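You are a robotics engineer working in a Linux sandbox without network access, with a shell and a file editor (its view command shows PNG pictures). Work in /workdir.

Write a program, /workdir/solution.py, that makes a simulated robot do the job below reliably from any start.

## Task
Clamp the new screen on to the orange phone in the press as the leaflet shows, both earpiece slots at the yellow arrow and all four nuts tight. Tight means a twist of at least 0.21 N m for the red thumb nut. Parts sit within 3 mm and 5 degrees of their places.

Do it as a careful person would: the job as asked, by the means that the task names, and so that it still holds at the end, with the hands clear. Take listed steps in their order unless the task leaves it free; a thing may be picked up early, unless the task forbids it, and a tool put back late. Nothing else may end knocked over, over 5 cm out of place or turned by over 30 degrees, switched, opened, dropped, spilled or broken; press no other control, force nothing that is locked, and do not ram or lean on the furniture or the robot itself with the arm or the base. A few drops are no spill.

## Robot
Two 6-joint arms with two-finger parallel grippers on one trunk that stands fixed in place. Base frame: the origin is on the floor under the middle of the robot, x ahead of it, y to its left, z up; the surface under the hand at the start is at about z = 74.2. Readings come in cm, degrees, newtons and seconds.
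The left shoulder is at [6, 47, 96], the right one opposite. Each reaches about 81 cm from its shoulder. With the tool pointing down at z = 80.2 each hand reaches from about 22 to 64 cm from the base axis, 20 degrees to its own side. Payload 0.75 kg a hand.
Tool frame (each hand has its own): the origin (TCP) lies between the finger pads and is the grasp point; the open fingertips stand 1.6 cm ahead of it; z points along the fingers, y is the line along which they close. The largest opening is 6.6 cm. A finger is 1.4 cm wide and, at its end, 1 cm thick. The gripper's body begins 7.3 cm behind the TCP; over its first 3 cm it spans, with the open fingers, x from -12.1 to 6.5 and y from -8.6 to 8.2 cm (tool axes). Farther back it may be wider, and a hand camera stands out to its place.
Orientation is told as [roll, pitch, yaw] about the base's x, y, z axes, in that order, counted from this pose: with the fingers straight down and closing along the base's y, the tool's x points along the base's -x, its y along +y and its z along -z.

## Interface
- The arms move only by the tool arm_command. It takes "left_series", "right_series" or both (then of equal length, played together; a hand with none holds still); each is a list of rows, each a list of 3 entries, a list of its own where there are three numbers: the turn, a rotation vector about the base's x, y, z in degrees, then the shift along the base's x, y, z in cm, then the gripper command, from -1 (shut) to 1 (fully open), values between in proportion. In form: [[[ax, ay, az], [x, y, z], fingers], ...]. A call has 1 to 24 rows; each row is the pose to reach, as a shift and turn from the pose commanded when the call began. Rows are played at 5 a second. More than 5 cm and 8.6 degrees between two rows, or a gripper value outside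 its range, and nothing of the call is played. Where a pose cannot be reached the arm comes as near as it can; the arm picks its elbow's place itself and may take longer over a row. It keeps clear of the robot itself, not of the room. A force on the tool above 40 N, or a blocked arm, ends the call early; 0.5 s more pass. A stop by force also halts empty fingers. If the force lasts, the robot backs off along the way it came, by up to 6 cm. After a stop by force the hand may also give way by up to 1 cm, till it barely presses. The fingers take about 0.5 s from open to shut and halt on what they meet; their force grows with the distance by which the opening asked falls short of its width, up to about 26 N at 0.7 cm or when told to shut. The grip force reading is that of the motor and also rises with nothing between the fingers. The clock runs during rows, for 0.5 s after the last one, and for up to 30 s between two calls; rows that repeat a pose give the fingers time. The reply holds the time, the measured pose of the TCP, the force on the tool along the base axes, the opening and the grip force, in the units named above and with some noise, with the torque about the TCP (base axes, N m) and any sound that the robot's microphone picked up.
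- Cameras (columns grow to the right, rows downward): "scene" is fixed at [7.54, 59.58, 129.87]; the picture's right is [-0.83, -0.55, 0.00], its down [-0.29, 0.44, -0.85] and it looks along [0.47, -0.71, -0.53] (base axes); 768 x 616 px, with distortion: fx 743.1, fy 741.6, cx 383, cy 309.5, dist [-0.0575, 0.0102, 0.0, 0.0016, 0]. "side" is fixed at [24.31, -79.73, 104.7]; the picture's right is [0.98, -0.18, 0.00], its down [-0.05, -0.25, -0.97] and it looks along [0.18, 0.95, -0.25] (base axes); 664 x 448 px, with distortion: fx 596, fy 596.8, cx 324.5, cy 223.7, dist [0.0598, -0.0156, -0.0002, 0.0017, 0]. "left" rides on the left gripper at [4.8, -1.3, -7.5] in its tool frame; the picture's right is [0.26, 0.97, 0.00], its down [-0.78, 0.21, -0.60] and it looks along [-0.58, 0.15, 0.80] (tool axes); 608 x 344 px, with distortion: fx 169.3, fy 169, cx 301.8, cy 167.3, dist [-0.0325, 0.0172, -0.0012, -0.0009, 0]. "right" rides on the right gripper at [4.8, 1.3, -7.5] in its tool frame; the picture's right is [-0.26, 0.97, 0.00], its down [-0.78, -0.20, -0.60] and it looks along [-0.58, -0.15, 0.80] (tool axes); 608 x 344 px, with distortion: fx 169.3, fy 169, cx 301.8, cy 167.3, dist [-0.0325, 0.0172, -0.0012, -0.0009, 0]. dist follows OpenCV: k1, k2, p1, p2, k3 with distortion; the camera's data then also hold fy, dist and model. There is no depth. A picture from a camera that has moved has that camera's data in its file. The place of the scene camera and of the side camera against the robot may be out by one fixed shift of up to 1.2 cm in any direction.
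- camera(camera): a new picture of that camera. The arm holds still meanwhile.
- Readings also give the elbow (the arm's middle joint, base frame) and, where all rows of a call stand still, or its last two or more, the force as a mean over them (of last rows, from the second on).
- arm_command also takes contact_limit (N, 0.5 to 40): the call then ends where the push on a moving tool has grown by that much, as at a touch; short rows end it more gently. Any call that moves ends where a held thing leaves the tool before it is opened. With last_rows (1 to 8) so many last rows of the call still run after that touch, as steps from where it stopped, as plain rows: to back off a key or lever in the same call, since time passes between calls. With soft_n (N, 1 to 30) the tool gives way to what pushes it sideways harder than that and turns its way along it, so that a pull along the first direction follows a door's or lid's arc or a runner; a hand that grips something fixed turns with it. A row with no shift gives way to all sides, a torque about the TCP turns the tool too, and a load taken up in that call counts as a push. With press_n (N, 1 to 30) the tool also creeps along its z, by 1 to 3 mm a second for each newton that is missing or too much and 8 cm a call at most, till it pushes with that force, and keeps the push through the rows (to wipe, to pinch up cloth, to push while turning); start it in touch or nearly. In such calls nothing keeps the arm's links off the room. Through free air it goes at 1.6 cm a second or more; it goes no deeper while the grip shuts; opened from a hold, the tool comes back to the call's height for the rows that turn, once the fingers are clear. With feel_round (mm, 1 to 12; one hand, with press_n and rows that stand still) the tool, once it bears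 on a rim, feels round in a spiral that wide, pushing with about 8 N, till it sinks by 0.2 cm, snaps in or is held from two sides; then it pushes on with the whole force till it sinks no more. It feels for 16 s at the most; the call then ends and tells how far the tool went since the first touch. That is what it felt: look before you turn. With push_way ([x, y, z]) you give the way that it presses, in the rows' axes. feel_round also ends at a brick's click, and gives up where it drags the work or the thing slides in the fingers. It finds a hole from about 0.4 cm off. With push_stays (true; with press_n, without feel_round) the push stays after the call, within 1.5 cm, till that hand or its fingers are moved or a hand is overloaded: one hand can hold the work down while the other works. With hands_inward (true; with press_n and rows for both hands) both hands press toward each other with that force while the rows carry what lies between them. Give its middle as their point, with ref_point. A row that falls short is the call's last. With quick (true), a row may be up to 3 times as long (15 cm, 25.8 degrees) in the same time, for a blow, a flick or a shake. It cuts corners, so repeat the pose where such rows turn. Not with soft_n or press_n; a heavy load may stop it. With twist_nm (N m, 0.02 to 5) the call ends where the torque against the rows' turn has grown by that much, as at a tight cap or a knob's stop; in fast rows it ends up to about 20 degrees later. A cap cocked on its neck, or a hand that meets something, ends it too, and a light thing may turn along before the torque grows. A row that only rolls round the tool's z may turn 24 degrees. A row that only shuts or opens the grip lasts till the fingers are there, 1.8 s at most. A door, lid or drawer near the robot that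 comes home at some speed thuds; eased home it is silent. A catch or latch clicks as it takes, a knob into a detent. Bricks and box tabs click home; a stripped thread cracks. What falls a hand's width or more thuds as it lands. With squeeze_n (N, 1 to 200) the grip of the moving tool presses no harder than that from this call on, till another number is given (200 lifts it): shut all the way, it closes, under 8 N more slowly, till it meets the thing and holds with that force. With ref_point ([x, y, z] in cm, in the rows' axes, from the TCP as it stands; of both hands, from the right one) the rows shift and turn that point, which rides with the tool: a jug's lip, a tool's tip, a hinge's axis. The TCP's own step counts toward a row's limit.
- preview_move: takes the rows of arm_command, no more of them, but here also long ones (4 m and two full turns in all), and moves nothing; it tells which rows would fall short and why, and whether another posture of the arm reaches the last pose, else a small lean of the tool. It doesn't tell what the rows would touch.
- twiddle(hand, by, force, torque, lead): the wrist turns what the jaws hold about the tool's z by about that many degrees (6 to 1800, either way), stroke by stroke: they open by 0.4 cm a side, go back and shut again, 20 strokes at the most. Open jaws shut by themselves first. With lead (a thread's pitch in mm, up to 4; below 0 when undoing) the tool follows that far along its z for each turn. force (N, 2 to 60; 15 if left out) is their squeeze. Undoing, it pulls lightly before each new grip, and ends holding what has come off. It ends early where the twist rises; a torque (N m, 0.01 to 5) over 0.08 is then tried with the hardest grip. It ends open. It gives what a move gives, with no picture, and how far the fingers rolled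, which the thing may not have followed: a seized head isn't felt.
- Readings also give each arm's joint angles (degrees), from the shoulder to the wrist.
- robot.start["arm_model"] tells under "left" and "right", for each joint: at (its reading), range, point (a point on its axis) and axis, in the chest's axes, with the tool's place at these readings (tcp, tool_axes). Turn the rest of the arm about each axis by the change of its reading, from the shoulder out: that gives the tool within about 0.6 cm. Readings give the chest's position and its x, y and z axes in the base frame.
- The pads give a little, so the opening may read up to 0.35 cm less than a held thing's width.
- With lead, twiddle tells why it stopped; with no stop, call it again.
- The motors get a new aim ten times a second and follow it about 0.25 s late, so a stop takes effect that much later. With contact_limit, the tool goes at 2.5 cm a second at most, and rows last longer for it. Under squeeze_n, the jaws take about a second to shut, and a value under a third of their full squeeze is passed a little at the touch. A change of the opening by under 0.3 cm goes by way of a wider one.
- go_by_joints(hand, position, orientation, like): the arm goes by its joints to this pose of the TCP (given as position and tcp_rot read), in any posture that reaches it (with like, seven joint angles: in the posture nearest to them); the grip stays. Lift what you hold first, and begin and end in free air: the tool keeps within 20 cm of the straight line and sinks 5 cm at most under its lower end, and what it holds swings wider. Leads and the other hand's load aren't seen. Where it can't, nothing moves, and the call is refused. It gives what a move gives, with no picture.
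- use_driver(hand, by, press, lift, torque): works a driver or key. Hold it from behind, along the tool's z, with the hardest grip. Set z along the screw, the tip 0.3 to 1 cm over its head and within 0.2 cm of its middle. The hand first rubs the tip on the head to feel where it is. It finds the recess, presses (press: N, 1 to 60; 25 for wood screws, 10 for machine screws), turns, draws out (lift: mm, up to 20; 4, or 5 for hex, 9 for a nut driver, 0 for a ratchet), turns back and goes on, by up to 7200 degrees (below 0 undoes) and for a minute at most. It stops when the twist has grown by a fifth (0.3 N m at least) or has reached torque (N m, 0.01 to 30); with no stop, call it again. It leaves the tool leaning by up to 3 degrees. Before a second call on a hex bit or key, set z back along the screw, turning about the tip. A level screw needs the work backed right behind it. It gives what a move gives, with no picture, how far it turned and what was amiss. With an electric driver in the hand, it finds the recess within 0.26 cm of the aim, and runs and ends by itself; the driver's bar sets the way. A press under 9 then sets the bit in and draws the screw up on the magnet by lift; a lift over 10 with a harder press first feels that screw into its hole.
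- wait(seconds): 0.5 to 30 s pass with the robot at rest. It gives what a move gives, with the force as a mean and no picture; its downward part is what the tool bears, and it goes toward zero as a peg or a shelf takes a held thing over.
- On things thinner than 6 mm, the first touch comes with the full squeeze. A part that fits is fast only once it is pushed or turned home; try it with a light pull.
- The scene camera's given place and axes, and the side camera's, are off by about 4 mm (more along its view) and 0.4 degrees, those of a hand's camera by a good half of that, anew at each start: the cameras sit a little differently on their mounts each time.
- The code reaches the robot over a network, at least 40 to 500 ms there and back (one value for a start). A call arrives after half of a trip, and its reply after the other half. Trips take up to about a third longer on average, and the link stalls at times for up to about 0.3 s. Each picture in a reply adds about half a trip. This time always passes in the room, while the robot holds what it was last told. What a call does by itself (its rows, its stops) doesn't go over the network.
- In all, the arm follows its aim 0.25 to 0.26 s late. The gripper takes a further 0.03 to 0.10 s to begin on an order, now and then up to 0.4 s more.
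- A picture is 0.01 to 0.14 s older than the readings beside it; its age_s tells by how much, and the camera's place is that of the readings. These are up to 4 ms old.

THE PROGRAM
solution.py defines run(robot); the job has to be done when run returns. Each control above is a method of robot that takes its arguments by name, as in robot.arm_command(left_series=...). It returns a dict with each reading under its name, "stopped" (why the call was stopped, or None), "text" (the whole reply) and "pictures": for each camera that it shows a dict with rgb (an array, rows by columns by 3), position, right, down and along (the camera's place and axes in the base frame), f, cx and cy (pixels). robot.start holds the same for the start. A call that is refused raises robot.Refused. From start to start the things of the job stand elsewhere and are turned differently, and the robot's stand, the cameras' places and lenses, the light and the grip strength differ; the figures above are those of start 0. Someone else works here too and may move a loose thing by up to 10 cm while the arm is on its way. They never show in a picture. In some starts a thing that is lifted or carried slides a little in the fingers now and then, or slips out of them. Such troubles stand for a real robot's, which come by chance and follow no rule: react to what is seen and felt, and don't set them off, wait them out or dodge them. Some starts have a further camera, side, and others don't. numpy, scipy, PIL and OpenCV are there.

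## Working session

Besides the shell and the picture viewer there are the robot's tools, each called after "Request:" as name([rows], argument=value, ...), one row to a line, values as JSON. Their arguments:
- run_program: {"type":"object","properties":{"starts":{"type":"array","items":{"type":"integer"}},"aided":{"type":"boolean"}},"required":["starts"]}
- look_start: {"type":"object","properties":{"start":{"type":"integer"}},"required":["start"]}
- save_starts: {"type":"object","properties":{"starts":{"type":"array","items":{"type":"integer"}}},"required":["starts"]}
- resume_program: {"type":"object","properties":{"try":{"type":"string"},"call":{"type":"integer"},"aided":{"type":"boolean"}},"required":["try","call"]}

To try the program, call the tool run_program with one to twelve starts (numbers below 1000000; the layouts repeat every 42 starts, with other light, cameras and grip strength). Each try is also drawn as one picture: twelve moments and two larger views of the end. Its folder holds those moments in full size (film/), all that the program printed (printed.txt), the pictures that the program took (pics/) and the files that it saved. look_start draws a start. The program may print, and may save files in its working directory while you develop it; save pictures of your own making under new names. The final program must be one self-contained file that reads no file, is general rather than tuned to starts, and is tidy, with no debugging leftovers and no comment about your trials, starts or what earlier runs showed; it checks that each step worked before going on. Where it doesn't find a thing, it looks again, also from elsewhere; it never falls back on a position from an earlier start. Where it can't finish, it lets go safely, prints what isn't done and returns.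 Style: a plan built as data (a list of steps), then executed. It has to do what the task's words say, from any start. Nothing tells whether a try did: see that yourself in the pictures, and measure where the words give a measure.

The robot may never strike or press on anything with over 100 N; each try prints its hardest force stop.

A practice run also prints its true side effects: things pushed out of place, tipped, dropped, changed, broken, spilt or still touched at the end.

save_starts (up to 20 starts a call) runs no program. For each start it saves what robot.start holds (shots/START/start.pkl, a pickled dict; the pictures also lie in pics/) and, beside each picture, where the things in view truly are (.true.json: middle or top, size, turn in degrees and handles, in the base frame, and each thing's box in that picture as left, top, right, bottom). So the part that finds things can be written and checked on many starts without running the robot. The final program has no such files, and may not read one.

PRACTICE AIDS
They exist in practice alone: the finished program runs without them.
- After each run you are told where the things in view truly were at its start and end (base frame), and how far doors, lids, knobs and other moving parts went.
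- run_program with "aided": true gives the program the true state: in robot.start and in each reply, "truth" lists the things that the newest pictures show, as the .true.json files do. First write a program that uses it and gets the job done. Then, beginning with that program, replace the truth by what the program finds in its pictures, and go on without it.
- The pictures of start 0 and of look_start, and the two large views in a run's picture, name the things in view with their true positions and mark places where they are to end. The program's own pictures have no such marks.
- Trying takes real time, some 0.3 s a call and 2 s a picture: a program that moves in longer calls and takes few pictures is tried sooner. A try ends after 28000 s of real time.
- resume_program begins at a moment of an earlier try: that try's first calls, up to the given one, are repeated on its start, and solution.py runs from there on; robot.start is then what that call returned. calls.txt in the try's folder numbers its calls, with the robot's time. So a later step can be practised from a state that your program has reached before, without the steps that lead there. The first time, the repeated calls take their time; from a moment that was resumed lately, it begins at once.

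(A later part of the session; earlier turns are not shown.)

```bash
cd /workdir && sed -n 420,860p solution.py
```

```text
        found.append(flat(centre[0] + (i - span) * cell, centre[1] + (j - span) * cell, centre[2], yaws[k]) @ lie)
        alike = np.abs(wrap(np.asarray(yaws) - yaws[k], part.period or 360)) < 25
        scores[alike, max(0, j - 4):j + 5, max(0, i - 4):i + 5] = 0
    return found


class Fit:
    """A part's pose in a view, how well its edges bear it out, and what they tell (information)."""

    def __init__(self, place, match, count, total, information):
        self.place, self.information = place, information
        self.match = match                     # the share of the edges in view that were found
        self.count, self.total = count, total  # edges found, and all that the part has

    def worth(self):
        return self.match * self.count


def edge_offsets(view, at, along, across, mixes, reach):
    """How far across its line each edge is found (pixels), and how strong it is there."""
    steps = np.arange(-reach - 1.5, reach + 1.6, 0.5)
    line = at[:, None] + across[:, None] * steps[:, None]
    profile = sum((view.colours(line + shift * along[:, None], cv2.INTER_CUBIC) * mixes[:, None]).sum(2)
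                  for shift in (-1, 0, 1)) / 3
    fall, steps = profile[:, :-4] - profile[:, 4:], steps[2:-2]
    rows = np.arange(len(at))
    peak = (fall[:, 1:-1] >= fall[:, :-2]) & (fall[:, 1:-1] >= fall[:, 2:])
    merit = np.minimum(fall, 25 + 0.15 * fall) * np.exp(-0.5 * (steps / (1.2 * reach)) ** 2)
    best = np.argmax(np.where(peak, merit[:, 1:-1], -1e3), 1) + 1
    before, top, after = fall[rows, best - 1], fall[rows, best], fall[rows, best + 1]
    fine = np.clip(0.5 * (before - after) / np.minimum(before - 2 * top + after, -1e-6), -1, 1)
    return steps[best] + 0.5 * fine, np.where(peak[rows, best - 1], top, 0)


def fit_edges(view, part, start, expected, spread, reaches=(6, 4, 2.5, 2, 1.5), also=()):
    """Fit a part's pose to the edges, under a prior of the given mean and covariance."""
    place, firmness = start, np.linalg.inv(spread)
    for reach in reaches:
        edges = part.edges(carry(inv(place), view.pose[:3, 3]))
        seen = view.sees(carry(place, edges[0]), also)
        if seen.sum() < 8:
            return Fit(place, 0.0, 0, len(seen), np.zeros((6, 6)))
        points, normals, mixes, weights, ways = (column[seen] for column in edges)
        at = view.pixels(carry(place, points))
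        along = unit(view.pixels(carry(place, points + 0.02 * ways)) - at)
        across = np.c_[along[:, 1], -along[:, 0]]
        across *= np.sign(((view.pixels(carry(place, points + 0.02 * normals)) - at) * across).sum(1))[:, None]
        offsets, strength = edge_offsets(view, at, along, across, mixes, reach)
        goal = at + across * offsets[:, None]
        trust = weights * np.clip((strength - 4) / 12, 0, 1)

        def misses(m):
            return ((view.pixels(carry(m, points)) - goal) * across).sum(1)

        base = misses(place)
        slope = np.stack([(misses(nudged(place, 0.01 * e)) - base) / 0.01 for e in np.eye(6)], 1)
        off, step = gap(expected, place), np.zeros(6)
        for scale in np.geomspace(reach, max(0.35, reach / 5), 6):
            weight = trust / (1 + ((base + slope @ step) / scale) ** 2) ** 2 / max(0.7, scale) ** 2
            information = slope.T @ (slope * weight[:, None])
            step = -np.linalg.solve(information + firmness, slope.T @ (weight * base) + firmness @ off)
        place = nudged(place, step)
    tolerance = max(0.8, 0.055 * view.focal[0] / np.linalg.norm(place[:3, 3] - view.pose[:3, 3]))
    good = (np.abs(misses(place)) < tolerance) & (strength > 6)
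    return Fit(place, weights[good].sum() / weights.sum(), int(good.sum()), len(seen), information)

# -------------------------------------------------------------------- arms

SLACK = np.array([0.2, 0.88, 0.28, 0.25, 0.28, 0.3])  # half the dead band of each joint
SAG = np.array([0.0, -1.3, -0.35, 0.0, 0.0, 0.0])     # command less reading in the middle of it
STRAIGHTEST = 25.0                                    # with the elbow read below this, the arm is unruly
STEADY = 48.0                                         # and below this it trembles
FOLD = np.array([0, -0.5, 1, 0, -0.5, 0])             # bends the elbow and draws the hand straight in


class Linkage:
    """Kinematics of one arm: waist, shoulder, elbow and a three-joint wrist."""

    def __init__(self, model, chest):
        live = [i for i, (low, high) in enumerate(model['range']) if high > low]
        self.live = live
        self.limits = np.array(model['range'])[live]
        self.points = np.array(model['point'])[live] + chest
        self.axes = unit(np.array(model['axis'])[live])
        self.home = pose(squared_up(np.array(model['tool_axes']).T), model['tcp'] + chest)
        frames = self.frames(-np.array(model['at'])[live])
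        self.points = np.array([carry(f, p) for f, p in zip(frames, self.points)])
        self.axes = np.array([f[:3, :3] @ a for f, a in zip(frames, self.axes)])
        self.home = frames[-1] @ self.home
        self.shoulder, elbow, wrist = self.points[[1, 2, 4]]
        self.ahead = unit(np.cross(self.axes[1], UP))
        self.upper, self.fore = np.linalg.norm(elbow - self.shoulder), np.linalg.norm(wrist - elbow)
        self.rest = [np.arctan2(v[2], v @ self.ahead) for v in (elbow - self.shoulder, wrist - elbow)]
        self.length = np.linalg.norm(self.home[:3, 3] - wrist)
        self.roll = np.eye(6)[5] * np.sign(self.axes[5] @ self.home[:3, 2])  # a turn about the tool's z

    def frames(self, q):
        m, frames = np.eye(4), []
        for axis, point, angle in zip(self.axes, self.points, q):
            rot = turn(axis * angle)
            m = m @ pose(rot, point - rot @ point)
            frames.append(m)
        return frames

    def forward(self, q):
        return self.frames(q)[-1] @ self.home

    def jacobian(self, q):
        """Nudge of the tool (cm, degrees) for each degree of each joint."""
        frames = self.frames(q)
        tip = carry(frames[-1], self.home[:3, 3])
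        axes = np.array([f[:3, :3] @ a for f, a in zip(frames, self.axes)])
        points = np.array([carry(f, p) for f, p in zip(frames, self.points)])
        return np.vstack([np.radians(np.cross(axes, tip - points)).T, axes.T])

    def inverse(self, tools):
        """Joint angles (elbow up) for a stack of tool poses, and the reach to spare (cm)."""
        wrist = tools[:, :3, 3] - self.length * tools[:, :3, 2] - self.shoulder
        out, height = np.hypot(wrist[:, 0], wrist[:, 1]), wrist[:, 2]
        heading = np.arctan2(wrist[:, 1], wrist[:, 0])
        span = np.clip(np.hypot(out, height), 10, self.upper + self.fore - 1e-3)
        slant = np.arctan2(height, out)
        upper = slant + np.arccos((span ** 2 + self.upper ** 2 - self.fore ** 2) / (2 * span * self.upper))
        fore = slant - np.arccos((span ** 2 + self.fore ** 2 - self.upper ** 2) / (2 * span * self.fore))
        waist = heading - np.arctan2(self.ahead[1], self.ahead[0])
        pitch = self.rest[1] - fore
        arm = Rotation.from_rotvec(waist[:, None] * UP) * Rotation.from_rotvec(pitch[:, None] * self.axes[1])
        frame = squared_up(np.c_[self.axes[3], self.axes[4], np.cross(self.axes[3], self.axes[4])])
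        m = frame.T @ arm.inv().as_matrix() @ tools[:, :3, :3] @ self.home[:3, :3].T @ frame
        q = np.degrees(np.c_[waist * self.axes[0, 2], self.rest[0] - upper, pitch - self.rest[0] + upper,
                             np.arctan2(m[:, 1, 0], -m[:, 2, 0]), np.arccos(np.clip(m[:, 0, 0], -1, 1)),
                             np.arctan2(m[:, 0, 1], m[:, 0, 2]) * np.sign(self.axes[5] @ self.axes[3])])
        return q, self.reach(height) - out

    def reach(self, height):
        """How far out the wrist can be held at this height above the shoulder."""
        lowest = self.rest[0] - np.radians(self.limits[1, 1])
        drop = np.minimum(self.upper * np.sin(lowest) - height, self.fore)
        at_stop = self.upper * np.cos(lowest) + np.sqrt(self.fore ** 2 - np.maximum(drop, 0) ** 2)
        return np.minimum(at_stop, np.sqrt(np.maximum((self.upper + self.fore - 0.35) ** 2 - height ** 2, 0)))

    def joints(self, tool):
        """Joint angles for one tool pose, made exact for the model's slightly skew axes."""
        q = self.inverse(tool[None])[0][0]
        for _ in range(2):
            slope = self.jacobian(q)
            q = q + np.clip(np.linalg.solve(slope.T @ slope + 1e-4 * np.eye(6),
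                                            slope.T @ gap(self.forward(q), tool)), -2, 2)
        return q


HAND_BODY = [Solid(prism(box(*x, *y), *z)) for x, y, z in (
    ((2.5, 6.5), (-3.5, 3.5), (-11, -7.3)), ((-3, 3), (-8.6, 8.6), (-10.3, -7.3)),
    ((-12.3, -3), (-3, 3), (-14, -8.8)), ((-4, 4), (-4.5, 4.5), (-22, -10)))]
HAND_CORNERS = np.vstack([solid.corners for solid in HAND_BODY])
FINGER_BODY = Solid([(x, y, 1.6) for x in (0.7, -0.7) for y in (0, 1.0)]
                    + [(x, y, -3) for x in (2.25, -1.7) for y in (0, 1.9)])
WIDEST = 6.6
SHUT = 0.0


class Arm:
    """Moves one arm through joint readings, making up for the sag and the dead bands of its joints."""

    def __init__(self, robot, hand, world):
        self.robot, self.hand, self.world = robot, hand, world
        self.link = Linkage(robot.start['arm_model'][hand], np.array(robot.start['chest position']))
        self.joints, self.tool, self.camera = hand + ' joints', hand + ' tool', hand
        self.opening, self.squeeze = WIDEST, None
        self.holds, self.hold = None, None  # the thing in hand, and how it was taken
        self.read(robot.start)
        self.aim = self.q + SAG
        self.first, self.fetched = self.q, self.q  # the readings at the start, and where it last took a thing
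        self.last_look = self.link.forward(self.q)
        world.arms[self.joints] = self
        world.put(self.joints, None, np.zeros(6), JOINT_ERRORS)
        world.put(self.tool, self.joints, np.eye(4), WOBBLE)
        world.put(self.camera, self.tool, MOUNT[hand], MOUNT_ERRORS)

    def read(self, reply):
        turned = Rotation.from_euler('xyz', reply[self.hand + '_tcp_rot'], degrees=True).as_matrix()
        self.q = self.link.joints(pose(turned @ DOWN_TOOL, reply[self.hand + '_position']))
        self.width = reply[self.hand + '_width']
        self.push, self.twist = reply[self.hand + '_contact_force'][2], reply[self.hand + '_moment'][2]
        self.stopped = reply.get('stopped')

    def place(self, q=None):
        """The true pose of the tool at these joint readings."""
        values = self.world.values
        return self.link.forward((self.q if q is None else q) + values[self.joints]) @ values[self.tool]

    def solve(self, tool):
        """The joint readings at which the tool truly has this pose."""
        values = self.world.values
        q = self.link.joints(tool @ inv(values[self.tool])) - values[self.joints]
        return q + FOLD * max(0.0, STRAIGHTEST - q[2])

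    def strain(self, tools):
        """How near each pose is to the arm's limits; infinite beyond them."""
        q, spare = self.link.inverse(tools.reshape(-1, 4, 4))
        q = q - self.world.values[self.joints]
        limits = self.link.limits
        margins = np.c_[(limits[1, 1] - 0.4 - q[:, 1]) / 2.5, (q[:, 2] - STRAIGHTEST - 2) / 8,
                        (q[:, 4] - 12) / 8, (limits[4, 1] - 5 - q[:, 4]) / 5,
                        (110 - np.abs(q[:, 3])) / 15, (limits[5, 1] - 5 - np.abs(q[:, 5])) / 4]
        strain = np.exp(-np.maximum(margins, 0)) @ (2, 4, 1, 1, 1, 1)
        return np.where((margins > 0).all(1) & (spare > -0.5), strain, np.inf).reshape(tools.shape[:-2])

    def play(self, aims, hold=1, **options):
        """Command these joint aims, a row each, with further rows where a step is too long."""
        steps, last = [], self.aim
        for aim in aims:
            step = gap(self.link.forward(last), self.link.forward(aim))
            widest_turn = 8 if (aim - last)[:5].any() else 22
            turning = max(np.linalg.norm(step[3:]), abs(aim[5] - last[5]) * (abs(aim[5] - last[5]) > 90))
            count = int(max(np.linalg.norm(step[:3]) / 4.5, turning / widest_turn)) + 1
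            steps += list(np.linspace(last, aim, count + 1)[1:])
            last = aim
        steps += [last] * hold
        if self.squeeze:
            options['squeeze_n'] = self.squeeze
        for part in np.array_split(steps, -(-len(steps) // 24)):
            start = self.link.forward(self.aim)
            rows = [gap(start, self.link.forward(aim)).round(4).tolist() for aim in part]
            rows = [[row[3:], row[:3], 2 * self.opening / WIDEST - 1] for row in rows]
            self.read(self.robot.arm_command(**{self.hand + '_series': rows}, **options))
            self.aim = self.q.copy() if self.stopped else part[-1]
            if self.stopped:
                break

    def follow(self, path, free=True, **options):
        """Pass through these joint readings.  In free air the aim is then squared with the readings."""
        slack = np.clip(self.aim - SAG - self.q, -SLACK, SLACK)
        aims, mark, run = [], self.q, np.zeros(6)
        for q in path:
            step = np.where(np.abs(q - mark) > 0.1, q - mark, 0)
            slack = np.where(step != 0, np.sign(step) * SLACK, slack)
            mark, run = mark + step, np.where(step * run < 0, 0, run) + step
            aims.append(q + SAG + slack)
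        self.play(aims, **options)
        if free and not self.stopped:
            self.square()
            self.aim = np.where(np.abs(run) > 0.7, self.q + SAG + slack, self.aim)

    def square(self):
        """In free air, take what the aim lies beyond the dead bands for an error of the model."""
        self.aim = self.q + SAG + np.clip(self.aim - SAG - self.q, -SLACK, SLACK)

    def line(self, goal, pace=1.0, **options):
        """Move the tool straight to a pose, by so many cm a row."""
        start = self.place()
        step = gap(start, goal)
        count = int(max(np.linalg.norm(step[:3]), np.linalg.norm(step[3:]) / 3) / pace) + 1
        self.follow([self.solve(nudged(start, step * (k + 1) / count)) for k in range(count)], **options)

    def settle(self, goal):
        """Reach a near pose exactly: every joint takes a short run-up, as in coming down to it."""
        q = self.solve(goal)
        way = np.where(self.solve(raised(goal, -0.5)) - q < -0.05, -1.0, 1.0)
        back, end = q + SAG - way * (0.6 + SLACK), q + SAG + way * SLACK
        self.play([back, back] + list(np.linspace(back, end, 4)), hold=2)
        if not self.stopped:
            self.aim = self.q + SAG + way * SLACK

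    def jiggle(self):
        """Rock the wrist a little, so that a thing that is pressed on the rim of its place drops in."""
        self.play([self.aim + np.sin(a / 4) * np.r_[0, 0, 0, np.sin(a), np.cos(a), 0.7 * np.sin(1.5 * a)]
                   for a in np.linspace(0, 4 * np.pi, 21)[1:]])

    def grip(self, opening, squeeze=None):
        """Set the fingers' opening; shut, they hold with the given squeeze."""
        self.opening, self.squeeze = opening, squeeze or self.squeeze
        self.play([self.q + SAG if self.stopped else self.aim], hold=3 if opening == SHUT else 0)

    def pinch(self, squeeze):
        """Shut the fingers with the aim in the middle of the dead bands, so that the hand doesn't creep."""
        self.opening, self.squeeze = SHUT, squeeze
        self.play([self.q + SAG], hold=3)

    def urge(self, shift):
        """Shift the aim a little, though the tool may not follow."""
        tool = self.place()
        self.play([self.aim + self.solve(pose(at=shift) @ tool) - self.solve(tool)], hold=0)

    def roll(self, angle, pace, **options):
        """Turn the tool about its z with the last joint alone, by so many degrees a row."""
        count = int(abs(angle) / pace) + 1
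        self.play([self.aim + angle * (k + 1) / count * self.link.roll for k in range(count)], **options)


# ------------------------------------------------------------------- world

JOINT_ERRORS = (1.0, 1.5, 2.0, 4.0, 2.5, 2.5)          # true joint angles less their readings
WOBBLE = np.array([0.2, 0.2, 0.2, 0.45, 0.45, 0.45])  # what these leave unexplained at the tool
MOUNT_ERRORS = (0.18, 0.15, 0.22, 0.25, 0.25, 0.25)
STAND_ERRORS = (0.8, 0.8, 0.8, 0.45, 0.45, 0.45)
LYING = (2.0, 2.0, 0.03, 0.15, 0.15, 15.0)            # a thing just found that lies on the table,
PERCHED = (2.0, 2.0, 0.6, 0.15, 0.15, 15.0)           # one that may lie on a stand,
ASKEW = (2.0, 2.0, 0.7, 7.0, 7.0, 15.0)               # and one that may lie on anything
MODEL_ERRORS = np.diag(np.square([0.015, 0.015, 0.025, 0.15, 0.15, 0.08]))


class World:
    """Where everything is believed to be: a tree of poses with one covariance (a Kalman filter).

    An arm's root holds the errors of its joint readings; its tool and camera hang on it, and so does
    what it holds."""

    def __init__(self):
        self.values, self.parents, self.slots, self.arms = {}, {}, {}, {}
        self.cov = np.zeros((0, 0))

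    def put(self, name, parent, value, spread):
        """Set a pose within its parent anew, forgetting what was known of it."""
        if name not in self.slots:
            self.slots[name] = slice(len(self.cov), len(self.cov) + 6)
            self.cov = np.pad(self.cov, (0, 6))
        self.values[name], self.parents[name] = value, parent
        self.cov[self.slots[name]] = self.cov[:, self.slots[name]] = 0
        self.loosen(name, spread)

    def loosen(self, name, spread):
        self.cov[self.slots[name], self.slots[name]] += np.diag(np.square(spread))

    def fade(self, name, share, spread):
        """Keep only a share of what is known of a small offset."""
        slot = self.slots[name]
        self.values[name] = nudged(np.eye(4), share * gap(np.eye(4), self.values[name]))
        self.cov[slot] *= share
        self.cov[:, slot] *= share
        self.loosen(name, spread * np.sqrt(1 - share ** 2))

    def locate(self, name):
        """A pose in the base frame, and how it is nudged by each unknown."""
        slope = np.zeros((6, len(self.cov)))
        if name is None:
            return np.eye(4), slope
        if name in self.arms:
            arm = self.arms[name]
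            q = arm.q + self.values[name]
            slope[:, self.slots[name]] = arm.link.jacobian(q)
            return arm.link.forward(q), slope
        base, slope = self.locate(self.parents[name])
        place = base @ self.values[name]
        slope = lever(place[:3, 3], base[:3, 3]) @ slope
        slope[:, self.slots[name]] += np.kron(np.eye(2), base[:3, :3])
        return place, slope

    def place(self, name, frame=None):
        return inv(self.locate(frame)[0]) @ self.locate(name)[0]

    def relative(self, name, frame):
        """As locate, but with the nudges that the frame doesn't share."""
        (place, slope), (base, base_slope) = self.locate(name), self.locate(frame)
        return place, slope - lever(place[:3, 3], base[:3, 3]) @ base_slope

    def rehang(self, name, parent):
        """From now on the thing moves with this parent."""
        place, slope = self.relative(name, parent)
        base = self.place(parent)
        change = np.eye(len(self.cov))
        change[self.slots[name]] = np.kron(np.eye(2), base[:3, :3].T) @ slope
        self.cov = change @ self.cov @ change.T
        self.values[name], self.parents[name] = inv(base) @ place, parent

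    def expect(self, name, view):
        """Where a view should show a thing: the pose, its nudges and their covariance."""
        view.pose = self.place(view.camera)
        place, slope = self.relative(name, view.camera)
        return place, slope, slope @ self.cov @ slope.T + MODEL_ERRORS

    def absorb(self, name, view, fit):
        """Take in a fit made under the prior that expect gave."""
        place, slope, spread = self.expect(name, view)
        cross, miss = self.cov @ slope.T, gap(place, fit.place)
        step = cross @ np.linalg.solve(spread, miss)
        for other, slot in self.slots.items():
            if other in self.arms:
                self.values[other] = self.values[other] + step[slot]
            else:
                self.values[other] = nudged(self.values[other], step[slot])
        gain = np.linalg.solve(np.eye(6) + fit.information @ spread, fit.information)
        self.cov -= cross @ gain @ cross.T
        self.cov = (self.cov + self.cov.T) / 2
        for arm in self.arms:  # long steps aren't quite straight
            self.loosen(arm, np.full(6, 0.01 * step[self.slots[arm]] @ step[self.slots[arm]]))
        view.pose = self.place(view.camera)


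# ------------------------------------------------------------------ seeing

NUTS = ['nut 1', 'nut 2', 'nut 3', 'nut 4']
PARTS = {'press': PRESS, 'phone': PHONE, 'screen': SCREEN, 'plate': PLATE, 'rest': REST, **dict.fromkeys(NUTS, NUT)}
REST_HEIGHT = 1.2
GOOD_MATCH = 0.66
FAIR_MATCH = {PRESS: 0.5, PLATE: 0.5, NUT: 0.56}  # parts that reflections or shadows often break up
TUMBLED_MATCH = 0.4                               # a tumbled nut is seen against the room, and often dark


def slot_cue(slot, bezel):
    return max(0.0, 0.94 - slot[0] / bezel[0]) if bezel[0] > 90 else 0.0


def arrow_cue(arrow, deck):
    return max(0.0, (arrow[0] - arrow[2] - deck[0] + deck[2]) / max(arrow[0], 60) - 0.1)


# What marks the leading end of a thing: a stretch across it, a plain stretch beside it, and the test.
MARKS = {'screen': ([np.linspace((5.71, a, 0.5), (5.71, b, 0.5), 7) for a, b in ((-0.6, 0.6), (-2.0, -1.3))], slot_cue),
         'press': ([np.linspace((7.6, a, DECK), (7.6, b, DECK), 7) for a, b in ((-0.5, 0.5), (-3.2, -2.2))], arrow_cue)}

# Points of a part, the way they face (up, down or any) and a test that most of them must pass.
# By its edges alone, the phone may pass for the screen, and a nut's brass collar for its top.
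TINTS = {SCREEN: [(Outline(box(-5.95, 5.95, -2.75, 2.75), 0.5, BRIGHT).points, 0, lambda r, g, b: r < 1.6 * b + 10)],
         NUT: [(np.c_[ring(0, 0, 0.95), np.full(16, 1.2)], 0, lambda r, g, b: r > 1.4 * g),
               (np.c_[ring(0, 0, 0.65), np.full(16, 1.7)], 1, lambda r, g, b: r - g > g - b),
               (np.c_[ring(0, 0, 0.6), np.zeros(16)], -1, lambda r, g, b: r - g < 2 * (g - b))]}


def tinted(view, part, place, others):
    """Whether a part has its proper colours, as far as they show."""
    eye = carry(inv(place), view.pose[:3, 3])
    for points, facing, test in TINTS.get(part, []):
        if not facing or facing * eye[2] * view.focal[0] / (eye @ eye) > 6:
            points = carry(place, points)
            passed = test(*view.colours(view.pixels(points[None]))[0].T)[view.sees(points, others)]
            if passed.sum() < (0.6 if part is NUT else 0.8) * len(passed):
                return False
    return True


class Eyes:
    """Takes pictures, finds the things in them and keeps the world up to date."""

    def __init__(self, robot, world, arms):
        self.robot, self.world, self.arms = robot, world, arms
        self.known = set()
        self.finds, self.disproved = {}, []    # which camera found a thing where, and finds that didn't hold
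        self.lead = dict.fromkeys(MARKS, 0.0)  # evidence that the mark is at the end that x points to
        self.fixed = [name for name in robot.start['pictures'] if name not in arms]
        for name in self.fixed:
```

```bash
cd /workdir && sed -n 860,1250p solution.py
```

```text
        for name in self.fixed:
            world.put(name, None, View(robot.start['pictures'][name]).told, STAND_ERRORS)

    def look(self, camera):
        view = View(self.robot.camera(camera=camera)['pictures'][camera], camera)
        if camera in self.arms:
            arm, reading = self.arms[camera], view.told @ inv(MOUNT[camera])
            arm.q = arm.link.joints(reading)
            way = gap(arm.last_look, reading) / np.repeat([9.0, 35.0], 3)
            self.world.fade(arm.tool, 0.997 * np.exp(-way @ way), WOBBLE)
            arm.last_look = reading
            back = inv(self.world.values[camera])
            view.blocks = [(solid, back @ place) for solid, place in finger_solids(arm.width)]
        view.pose = self.world.place(camera)
        return view

    def sight_fingers(self, view):
        """Learn how the camera sits on its hand from where it shows the fingers."""
        arm, blocks = self.arms[view.camera], view.blocks
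        place, _, spread = self.world.expect(arm.tool, view)
        view.blocks = []
        fit = fit_edges(view, finger_edges(arm.width), place, place, spread, (8, 6, 4, 3, 2, 1.5))
        view.blocks = blocks
        if fit.match > GOOD_MATCH:
            self.world.absorb(arm.tool, view, fit)

    def in_the_way(self, name):
        """The bodies that may hide a thing."""
        return [(solid, self.world.place(other)) for other in self.known - {name, 'rest'}
                for solid in PARTS[other].opaque]

    def rivals(self, name):
        """Where the other things of the same looks are."""
        return [self.world.place(other)[:3, 3] for other in self.known - {name} if PARTS[other] is PARTS[name]]

    def afloat(self, name, place):
        """Whether a nut at a place would have nothing under its middle."""
        under = Room(self.world, self.known - {name}).floor(carry(place, [NUT_MIDDLE]))[0]
        return PARTS[name] is NUT and carry(place, NUT.cloud)[:, 2].min() > under + 0.7

    def shows(self, view, name):
        """The share of a thing's edges that should be in plain view."""
        place = self.world.place(name)
        points = PARTS[name].edges(carry(inv(place), view.pose[:3, 3]))[0]
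        return view.sees(carry(place, points), self.in_the_way(name)).mean()

    def looks_of(self, name):
        """The part by whose edges a thing is followed."""
        over_press = 'press' in self.world.values and np.linalg.norm(self.world.place(name, 'press')[:2, 3]) < 9
        return HANDLE if name == 'plate' and over_press else PARTS[name]

    def regain_press(self, view, spread):
        """Find the press together with what lies in it, after a shift that may have been large."""
        world, outlines, eye = self.world, [], view.pose[:3, 3]
        load = {name for name in self.known if world.parents[name] == 'press'}
        for name in sorted(load - {'phone', 'screen'} if 'plate' in load else load) + ['press']:
            place = world.place(name)
            edges = self.looks_of(name).edges(carry(inv(place), eye))
            seen = ~hidden(eye, carry(place, edges[0]), self.in_the_way(name))
            outlines.append(Frozen(world.place(name, 'press'), *(column[seen] for column in edges)))
        before = world.cov.copy()
        world.loosen('press', spread)
        if self.follow(view, 'press', Part(outlines, PRESS_BULK), (), GOOD_MATCH, 60):
            self.known.add('press')
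            return True
        world.cov = before
        return False

    def track(self, view, name):
        """Find a thing about where it is believed to be, and take in what that tells."""
        part = self.looks_of(name)
        tumbled = self.world.place(name)[2, 2] < 0.5
        match = TUMBLED_MATCH if tumbled else FAIR_MATCH.get(part, GOOD_MATCH)
        return self.follow(view, name, part, self.in_the_way(name), match)

    def follow(self, view, name, part, others, match, count=12):
        place, _, spread = self.world.expect(name, view)
        errors = np.sqrt(np.diag(spread))
        turning = errors[5] if part.period else 0.0
        doubt = errors[:3].max() + np.radians(turning) * part.radius
        blur = doubt * view.focal[0] / np.linalg.norm(place[:3, 3] - view.pose[:3, 3])
        reaches = (6, 4, 2.5, 2, 1.5) if blur > 1 else (3, 2, 1.5)

        def fit_from(start, *how):
            fit = fit_edges(view, part, start, place, spread, *how, also=others)
            own = max(2.0, np.linalg.norm(fit.place[:3, 3] - place[:3, 3]))
            if any(np.linalg.norm(fit.place[:3, 3] - at) < own for at in self.rivals(name)):
                fit.match = 0.0
            return fit

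        fit = fit_from(place, reaches)
        if blur > 2.5 and fit.match < 0.9:
            yaws = 3.0 * np.arange(-int(turning), int(turning) + 1)
            starts = scan(view, part, place[:3, 3], 3 * errors[:2].max() + 0.5, pose(place[:3, :3]), yaws)
            fit = max([fit, *map(fit_from, starts)], key=Fit.worth)
        miss = gap(place, fit.place)
        found = fit.match >= match and fit.count >= count and miss @ np.linalg.solve(spread, miss) < 60
        if not (found and tinted(view, part, fit.place, others)):
            return False
        self.world.absorb(name, view, fit)
        if name in MARKS:
            self.lead[name] += self.mark_strength(view, name, 0) - self.mark_strength(view, name, 180)
        return True

    def search(self, view, name, areas):
        """Seek a thing, turned any way, in areas given as (middle, reach, how far from level it may lie)."""
        part = PARTS[name]
        others = self.in_the_way(name)
        taken = self.rivals(name) + [at for camera, at in self.disproved if camera == view.camera]
        lies = [(np.eye(4), np.arange(0, part.period or 1, 4.0))]
        if part is NUT and name in self.world.values:
            lies += [(UPSIDE_DOWN, [0.0]), (ON_SIDE, np.arange(0, 360, 15.0)), (CANTED, np.arange(0, 360, 20.0))]
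        finds = []
        for (centre, reach, spread), (lie, yaws) in product(areas, lies):
            for start in scan(view, part, np.array(centre), reach, lie, yaws, 0.25 if part is NUT else 0.35, keep=8):
                if in_work_area(start) and all(np.linalg.norm(start[:3, 3] - at) > 2.2 for at in taken):
                    self.world.put('guess', None, start, spread)
                    fit = fit_edges(view, part, start, start, self.world.expect('guess', view)[2], also=others)
                    plain = fit.match > (0.65 if part is PLATE else 0.75) and fit.count > 0.4 * fit.total
                    if plain and tinted(view, part, fit.place, others) and not self.afloat(name, fit.place):
                        place = nudged(start, gap(start, fit.place) * (np.array(spread) > 0.65))
                        odds = (0.85 if spread is ASKEW else 1) * (0.93 if start[2, 2] < 0.9 else 1)
                        finds.append((odds * fit.worth() / fit.total, place, spread))
        if not finds:
            return
        self.known.discard(name)
        self.world.put(name, None, *max(finds, key=lambda find: find[0])[1:])
        if name in MARKS:
            self.lead[name] = 0.0
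        if self.track(view, name):
            self.known.add(name)
            self.finds[name] = view.camera, self.world.place(name)[:3, 3]

    def mark_strength(self, view, name, angle):
        """How plainly a thing's mark shows at one of its ends."""
        stretches, cue = MARKS[name]
        points = carry(spun(self.world.place(name), angle), stretches)
        if not view.sees(points.reshape(-1, 3), self.in_the_way(name)).all():
            return 0.0
        return cue(*np.median(view.colours(view.pixels(points)), axis=1))

    def turn_round(self, name, angle):
        """Count a thing's turn from another direction in which it looks alike."""
        self.world.values[name] = spun(self.world.values[name], angle)
        if name in MARKS and angle:
            self.lead[name] *= -1


def in_work_area(place):
    x, y = place[:2, 3]
    return 28 < x < 68 and abs(y) < 48


# ---------------------------------------------------------------- planning


@dataclass
class Hold:
    """Where the fingers take a part; heights are above its underside."""
    width: float
    opening: float
    squeeze: float
    floor: float         # the lowest corner of the fingertips
    middle: float        # where the fingers cross the part's middle
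    ceiling: float       # with a fingertip higher than this the hold is unsafe
    spins: tuple = (0,)
    shifts: tuple = (0,)
    skews: tuple = (0,)  # turns off square about the upright, which the fingers take back,
    cants: tuple = (0,)  # and about the part's length, which they don't
    cost: float = 0.0
    blind: float = 0.0   # the further cost of a lean that brings the camera down to the table


@dataclass
class Grip:
    """The tool in a part's frame, as it comes down (take) and once the fingers have squared the part (keep)."""
    hold: Hold
    lean: float
    take: np.ndarray
    keep: np.ndarray
    cost: float = 0.0
    cant: float = 0.0


def make_grip(hold, lean, spin=0, shift=0, skew=0, cant=0):
    """A grip in which the tool leans about its closing line."""
    rot = turn([0, 0, spin]) @ turn([0, lean, 0]) @ DOWN_TOOL
    beyond = (hold.middle - hold.floor - 0.7 * abs(rot[2, 0])) / -rot[2, 2] if abs(lean) < 55 else 0.4
    pivot = pose(turn([cant, 0, 0]), hold.middle * UP)
    keep = pivot @ pose(rot, np.array([shift, 0, 0]) + (beyond - 1.6) * rot[:, 2])
    keep = raised(keep, min(0.0, hold.ceiling - 0.15 - tip_heights(keep, hold.width).max()))
    cost = (hold.cost + (min(abs(lean), 50) / 25) ** 2 + (0.25 + hold.blind * lean ** 2) * (lean < 0)
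            + 0.3 * shift ** 2 + abs(cant) / 3.5 + abs(skew) * 0.15 / (hold.opening - hold.width) ** 0.8)
    return Grip(hold, lean, flat(0, 0, 0, skew) @ keep, keep, cost, cant)


def tip_heights(tool, opening):
    """The heights of the two fingertips' lowest corners."""
    across, along, ahead, height = np.moveaxis(tool[..., 2, :, None], -2, 0)
    return height + 1.6 * ahead - 0.7 * np.abs(across) + along * (opening / 2, -opening / 2)


HANDLE_HOLD = Hold(1.75, WIDEST, 26, 1.6, 2.6, 2.6, shifts=(-1, 0, 1), blind=0.001)
PHONE_HOLD = Hold(5.75, WIDEST, 24, -0.05, 0.45, 0.45, spins=(0, 180))
SCREEN_HOLD = Hold(5.75, WIDEST, 18, -0.15, 0.4, 0.2, spins=(0, 180))
HOLDS = {PHONE: [replace(PHONE_HOLD, shifts=(-2.8, -1.4, -0.7, 0, 0.7, 1.4, 2.8), skews=(-10, 0, 10))],
         SCREEN: [replace(SCREEN_HOLD, shifts=(-1.4, 0, 1.4), skews=(-8, 0, 8), cants=(-8, -4, 0, 4, 8)),
                  replace(SCREEN_HOLD, shifts=(-3.8, -2.6, 2.6, 3.8))],
         PLATE: [replace(HANDLE_HOLD, opening=4.6, skews=(-10, 0, 10)),
                 replace(HANDLE_HOLD, skews=(-40, -30, -20, 20, 30, 40), cost=0.6),
                 replace(HANDLE_HOLD, width=5.05, spins=(90,), shifts=(0,), cost=1.5)],
         NUT: [Hold(2.65, 4.4, 16, 0.4, 1.25, 1.1)]}
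GRIPS = {part: [make_grip(hold, *way) for hold in holds
                for way in product(range(-50, 41, 5), hold.spins, hold.shifts, hold.skews, hold.cants)]
         for part, holds in HOLDS.items()}
TURNING = Hold(2.65, 4.2, 12, 0.65, 1.25, 1.2)
TIPPING = Hold(2.65, 4.4, 16, 0.0, 1.1, np.inf)  # a tumbled nut, from beside or below its top
TIPPING_GRIPS = [make_grip(TIPPING, lean) for lean in range(-140, 131, 10) if abs(lean) >= 60]
DRAGS = {part: [make_grip(Hold(4.0, 4.6, 0, top, top, np.inf), lean, spin)  # the fingertips on a flat part's top
                for lean, spin in product(range(-30, 41, 10), (90, 270))]
         for part, top in ((PHONE, 0.55), (SCREEN, 0.5))}
# The turns of a part that make no difference.
TWINS = {PHONE: (0,), SCREEN: (0,), PLATE: (0, 180), NUT: range(0, 360, 15), NUT_ON_SIDE: (0,)}
PRESS_RIM = Outline(PRESS_BULK[0][0], DECK, REDDER, spacing=3).points
RELAY_COST = 1.7
HARD_TAKE = 6.0   # a flat thing that costs more to take is first slid to a better place
MOST_DROP = 0.75  # how far above its seat a thing may be let go


class Room:
    """The things around, that the hand must keep clear of."""

    def __init__(self, world, names):
        self.bodies = [(solid, world.place(name)) for name in names for solid in PARTS[name].solids]
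        self.points = np.vstack([carry(world.place(name), PARTS[name].cloud) for name in names]
                                + [np.array([[0, 0, TABLE]])])
        self.back = max(65.0, self.points[:, 0].max())  # the leaflet leans back from about here

    def clearance(self, tool, opening, load=(), graze=False):
        """The least gap round the hand and its load (solid, pose in the tool's frame).

        With graze, the fingertips may be as low as they like."""
        near = self.points[np.linalg.norm(self.points - tool[:3, 3], axis=1) < 24]
        near = np.vstack([near, [tool[0, 3], tool[1, 3], TABLE - 5]])
        local = carry(inv(tool), near)
        corners = carry(tool, HAND_CORNERS)
        gaps = [min(solid.clearance(local).min() for solid in HAND_BODY) - 0.5, corners[:, 2].min() - TABLE - 0.5,
                (self.back + 0.7 * (corners[:, 2] - TABLE) - corners[:, 0]).min()]
        tips = tip_heights(tool, opening)
        lowest = tips.min()
        standing = (near[:, 2] > np.where(local[:, 1] > 0, *tips) + 0.6) | (near[:, 2] < TABLE - 1)
        beside = local[standing] if graze else local
        beside = np.c_[beside[:, 0], np.abs(beside[:, 1]) - opening / 2, beside[:, 2]]
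        gaps += [solid.clearance(beside).min() for solid in (FINGER_BODY, FINGER_ROOT)]
        for solid, place in load:
            gaps.append(solid.clearance(carry(inv(place), local)).min())
            lowest = min(lowest, carry(tool @ place, solid.corners)[:, 2].min())
        return min(gaps) if graze else min(gaps + [lowest - TABLE - 1.0])

    def floor(self, points):
        """The height of the highest thing over or under each point."""
        tops = [solid.top(place, points) for solid, place in self.bodies]
        return np.max([np.full(points.shape[:-1], TABLE), *tops], 0)

    def resting(self, tools, hold):
        """Tool poses raised as far as it takes for the fingers' ends to close over what is under them."""
        soles = [(x, side * y, 1.6) for x in (-0.7, 0, 0.7) for side in (1, -1)
                 for y in (hold.width / 2 - 0.2, hold.opening / 2, hold.opening / 2 + 1)]
        points = soles @ np.swapaxes(tools[..., :3, :3], -1, -2) + tools[..., None, :3, 3]
        tools = tools.copy()
        tools[..., 2, 3] += np.maximum((self.floor(points) - points[..., 2]).max(-1), 0)
        return tools

    def is_free(self, part, spot, mat):
        """Whether a part at a level pose lies on the mat, with room for the fingers all round."""
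        if mat.clearance(carry(spot, part.solids[0].corners)).max() > 0:
            return False
        near = self.points[np.linalg.norm(self.points[:, :2] - spot[:2, 3], axis=1) < part.radius + 3]
        return (part.solids[0].clearance(carry(inv(spot), near) * (1, 1, 0) + 0.2 * UP) > 1.8).all()

    def free_spots(self, part, mat):
        places = product(np.arange(30, 66, 2.0), np.arange(-34, 35, 2.0), range(0, int(part.period) or 1, 20))
        spots = (flat(x, y, TABLE, yaw) for x, y, yaw in places)
        return [spot for spot in spots if self.is_free(part, spot, mat)]

    def bars(self, part, place):
        """Whether anything stands up through a flat part at a place."""
        local = carry(inv(place), self.points)
        return (part.solids[0].clearance(local[local[:, 2] > 0.3] * (1, 1, 0) + 0.2 * UP) < 0).any()


def easiest(tools, strain, room, opening):
    """The cost and the index of the easiest of some tool poses that has room."""
    for k in np.argsort(strain):
        if np.isinf(strain[k]):
            break
        gap_left = room.clearance(tools[k], opening, graze=True)
        if gap_left > 0.25:
            return strain[k] + 2 * max(0, 0.8 - gap_left), k
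    return np.inf, 0


@dataclass
class Leg:
    """One arm's use of one grip on a part at one place, the part counted as turned by twin."""
    cost: float
    arm: Arm
    grip: Grip
    twin: float


def over_ledge(tool, opening, ledge):
    """The pose raised as far as it takes to keep the fingertips from going below a ledge."""
    return raised(tool, max(0.0, ledge - tip_heights(tool, opening).min()))


def ways_to_take(arms, part, place, room, grips):
    twins = np.array([flat(0, 0, 0, angle) for angle in TWINS[part]])
    found = []
    for hold, alike in groupby(grips, lambda grip: grip.hold):
        alike = list(alike)
        meant = twins @ np.array([grip.take for grip in alike])[:, None]
        poses = room.resting(place @ meant, hold)
        fits = ((tip_heights(inv(place) @ poses, hold.width).max(-1) < hold.ceiling)
                & (np.linalg.norm((inv(place) @ poses - meant)[..., :2, 3], axis=-1) < 0.5))
        unlevel = 8 * (part is NUT) * np.abs(poses[..., 2, 1])
        for arm in arms:
            strain = np.where(fits, arm.strain(poses) + unlevel, np.inf)
            for grip, tools, each in zip(alike, poses, strain):
                cost, k = easiest(tools, each, room, hold.opening)
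                found.append(Leg(cost + grip.cost, arm, grip, TWINS[part][k]))
    return found


def sight_of_press(hand, tools, opening, press):
    """For each tool pose, the share of the press's rim that the hand's camera sees past the fingers."""
    rim = np.concatenate([carry(inv(tool) @ press, PRESS_RIM) for tool in tools])
    across, down, ahead = carry(inv(MOUNT[hand]), rim).T
    seen = (np.abs(across) < 1.75 * ahead) & (np.abs(down) < ahead)
    seen &= ~hidden(MOUNT[hand][:3, 3], rim, finger_solids(opening))
    return seen.reshape(len(tools), -1).mean(1)


def seating(arm, part, seat, press, keep, width, room):
    """The cost of bringing a part to its seat with the tool at keep in its frame, and the twin to use."""
    place = press @ seat.place
    drop = TABLE + seat.ledge - tip_heights(place @ keep, width).min()
    if drop > MOST_DROP:
        return np.inf, 0
    tools = np.array([raised(spun(place, angle) @ keep, max(drop, 0.0)) for angle in TWINS[part]])
    costs = arm.strain(tools)
    if costs.min() < np.inf:
        costs += 10 * np.maximum(0.5 - sight_of_press(arm.hand, tools, width, press), 0)
    cost, k = easiest(tools, costs, room, width + 0.8)
    return cost, TWINS[part][k]


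def ways_to_put(arms, part, seat, press, room):
    found, known = [], {}
    for arm, grip in product(arms, GRIPS[part]):
        key = arm, grip.keep.tobytes()
        if key not in known:
            known[key] = seating(arm, part, seat, press, grip.keep, grip.hold.width, room)
        found.append(Leg(known[key][0] + grip.cost, arm, grip, known[key][1]))
    return found


def direct_carry(takes, puts):
    """The easiest way to take a part and hold it at its goal with the same grip: (cost, the taking leg)."""
    further = {(put.arm, id(put.grip)): put.cost - put.grip.cost for put in puts}
    return min(((take.cost + further[take.arm, id(take.grip)], take) for take in takes), key=lambda way: way[0])


def shortlist(legs, count=20):
    """For each arm, the easiest legs that differ in how they keep the part."""
    kept = {}
    for leg in sorted((leg for leg in legs if leg.cost < np.inf), key=lambda leg: leg.cost):
        kept.setdefault(leg.arm, {}).setdefault(leg.grip.keep.tobytes(), leg)
    return [leg for each in kept.values() for leg in list(each.values())[:count]]


def relayed_carry(part, start, takes, puts, spots, room):
    """The easiest way by a spot where the part is set down and taken anew: (cost, the taking leg, the spot)."""
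    twins = np.array([flat(0, 0, 0, angle) for angle in TWINS[part]])
    sides = []
    for legs in (shortlist(takes), shortlist(put for put in puts if not put.grip.cant)):
        if not legs or not spots:
            return np.inf, None, None
        poses = [np.array(spots)[:, None] @ twins @ leg.grip.keep for leg in legs]
        sides.append((legs, poses, np.array([leg.cost + leg.arm.strain(tools) for leg, tools in zip(legs, poses)])))
```

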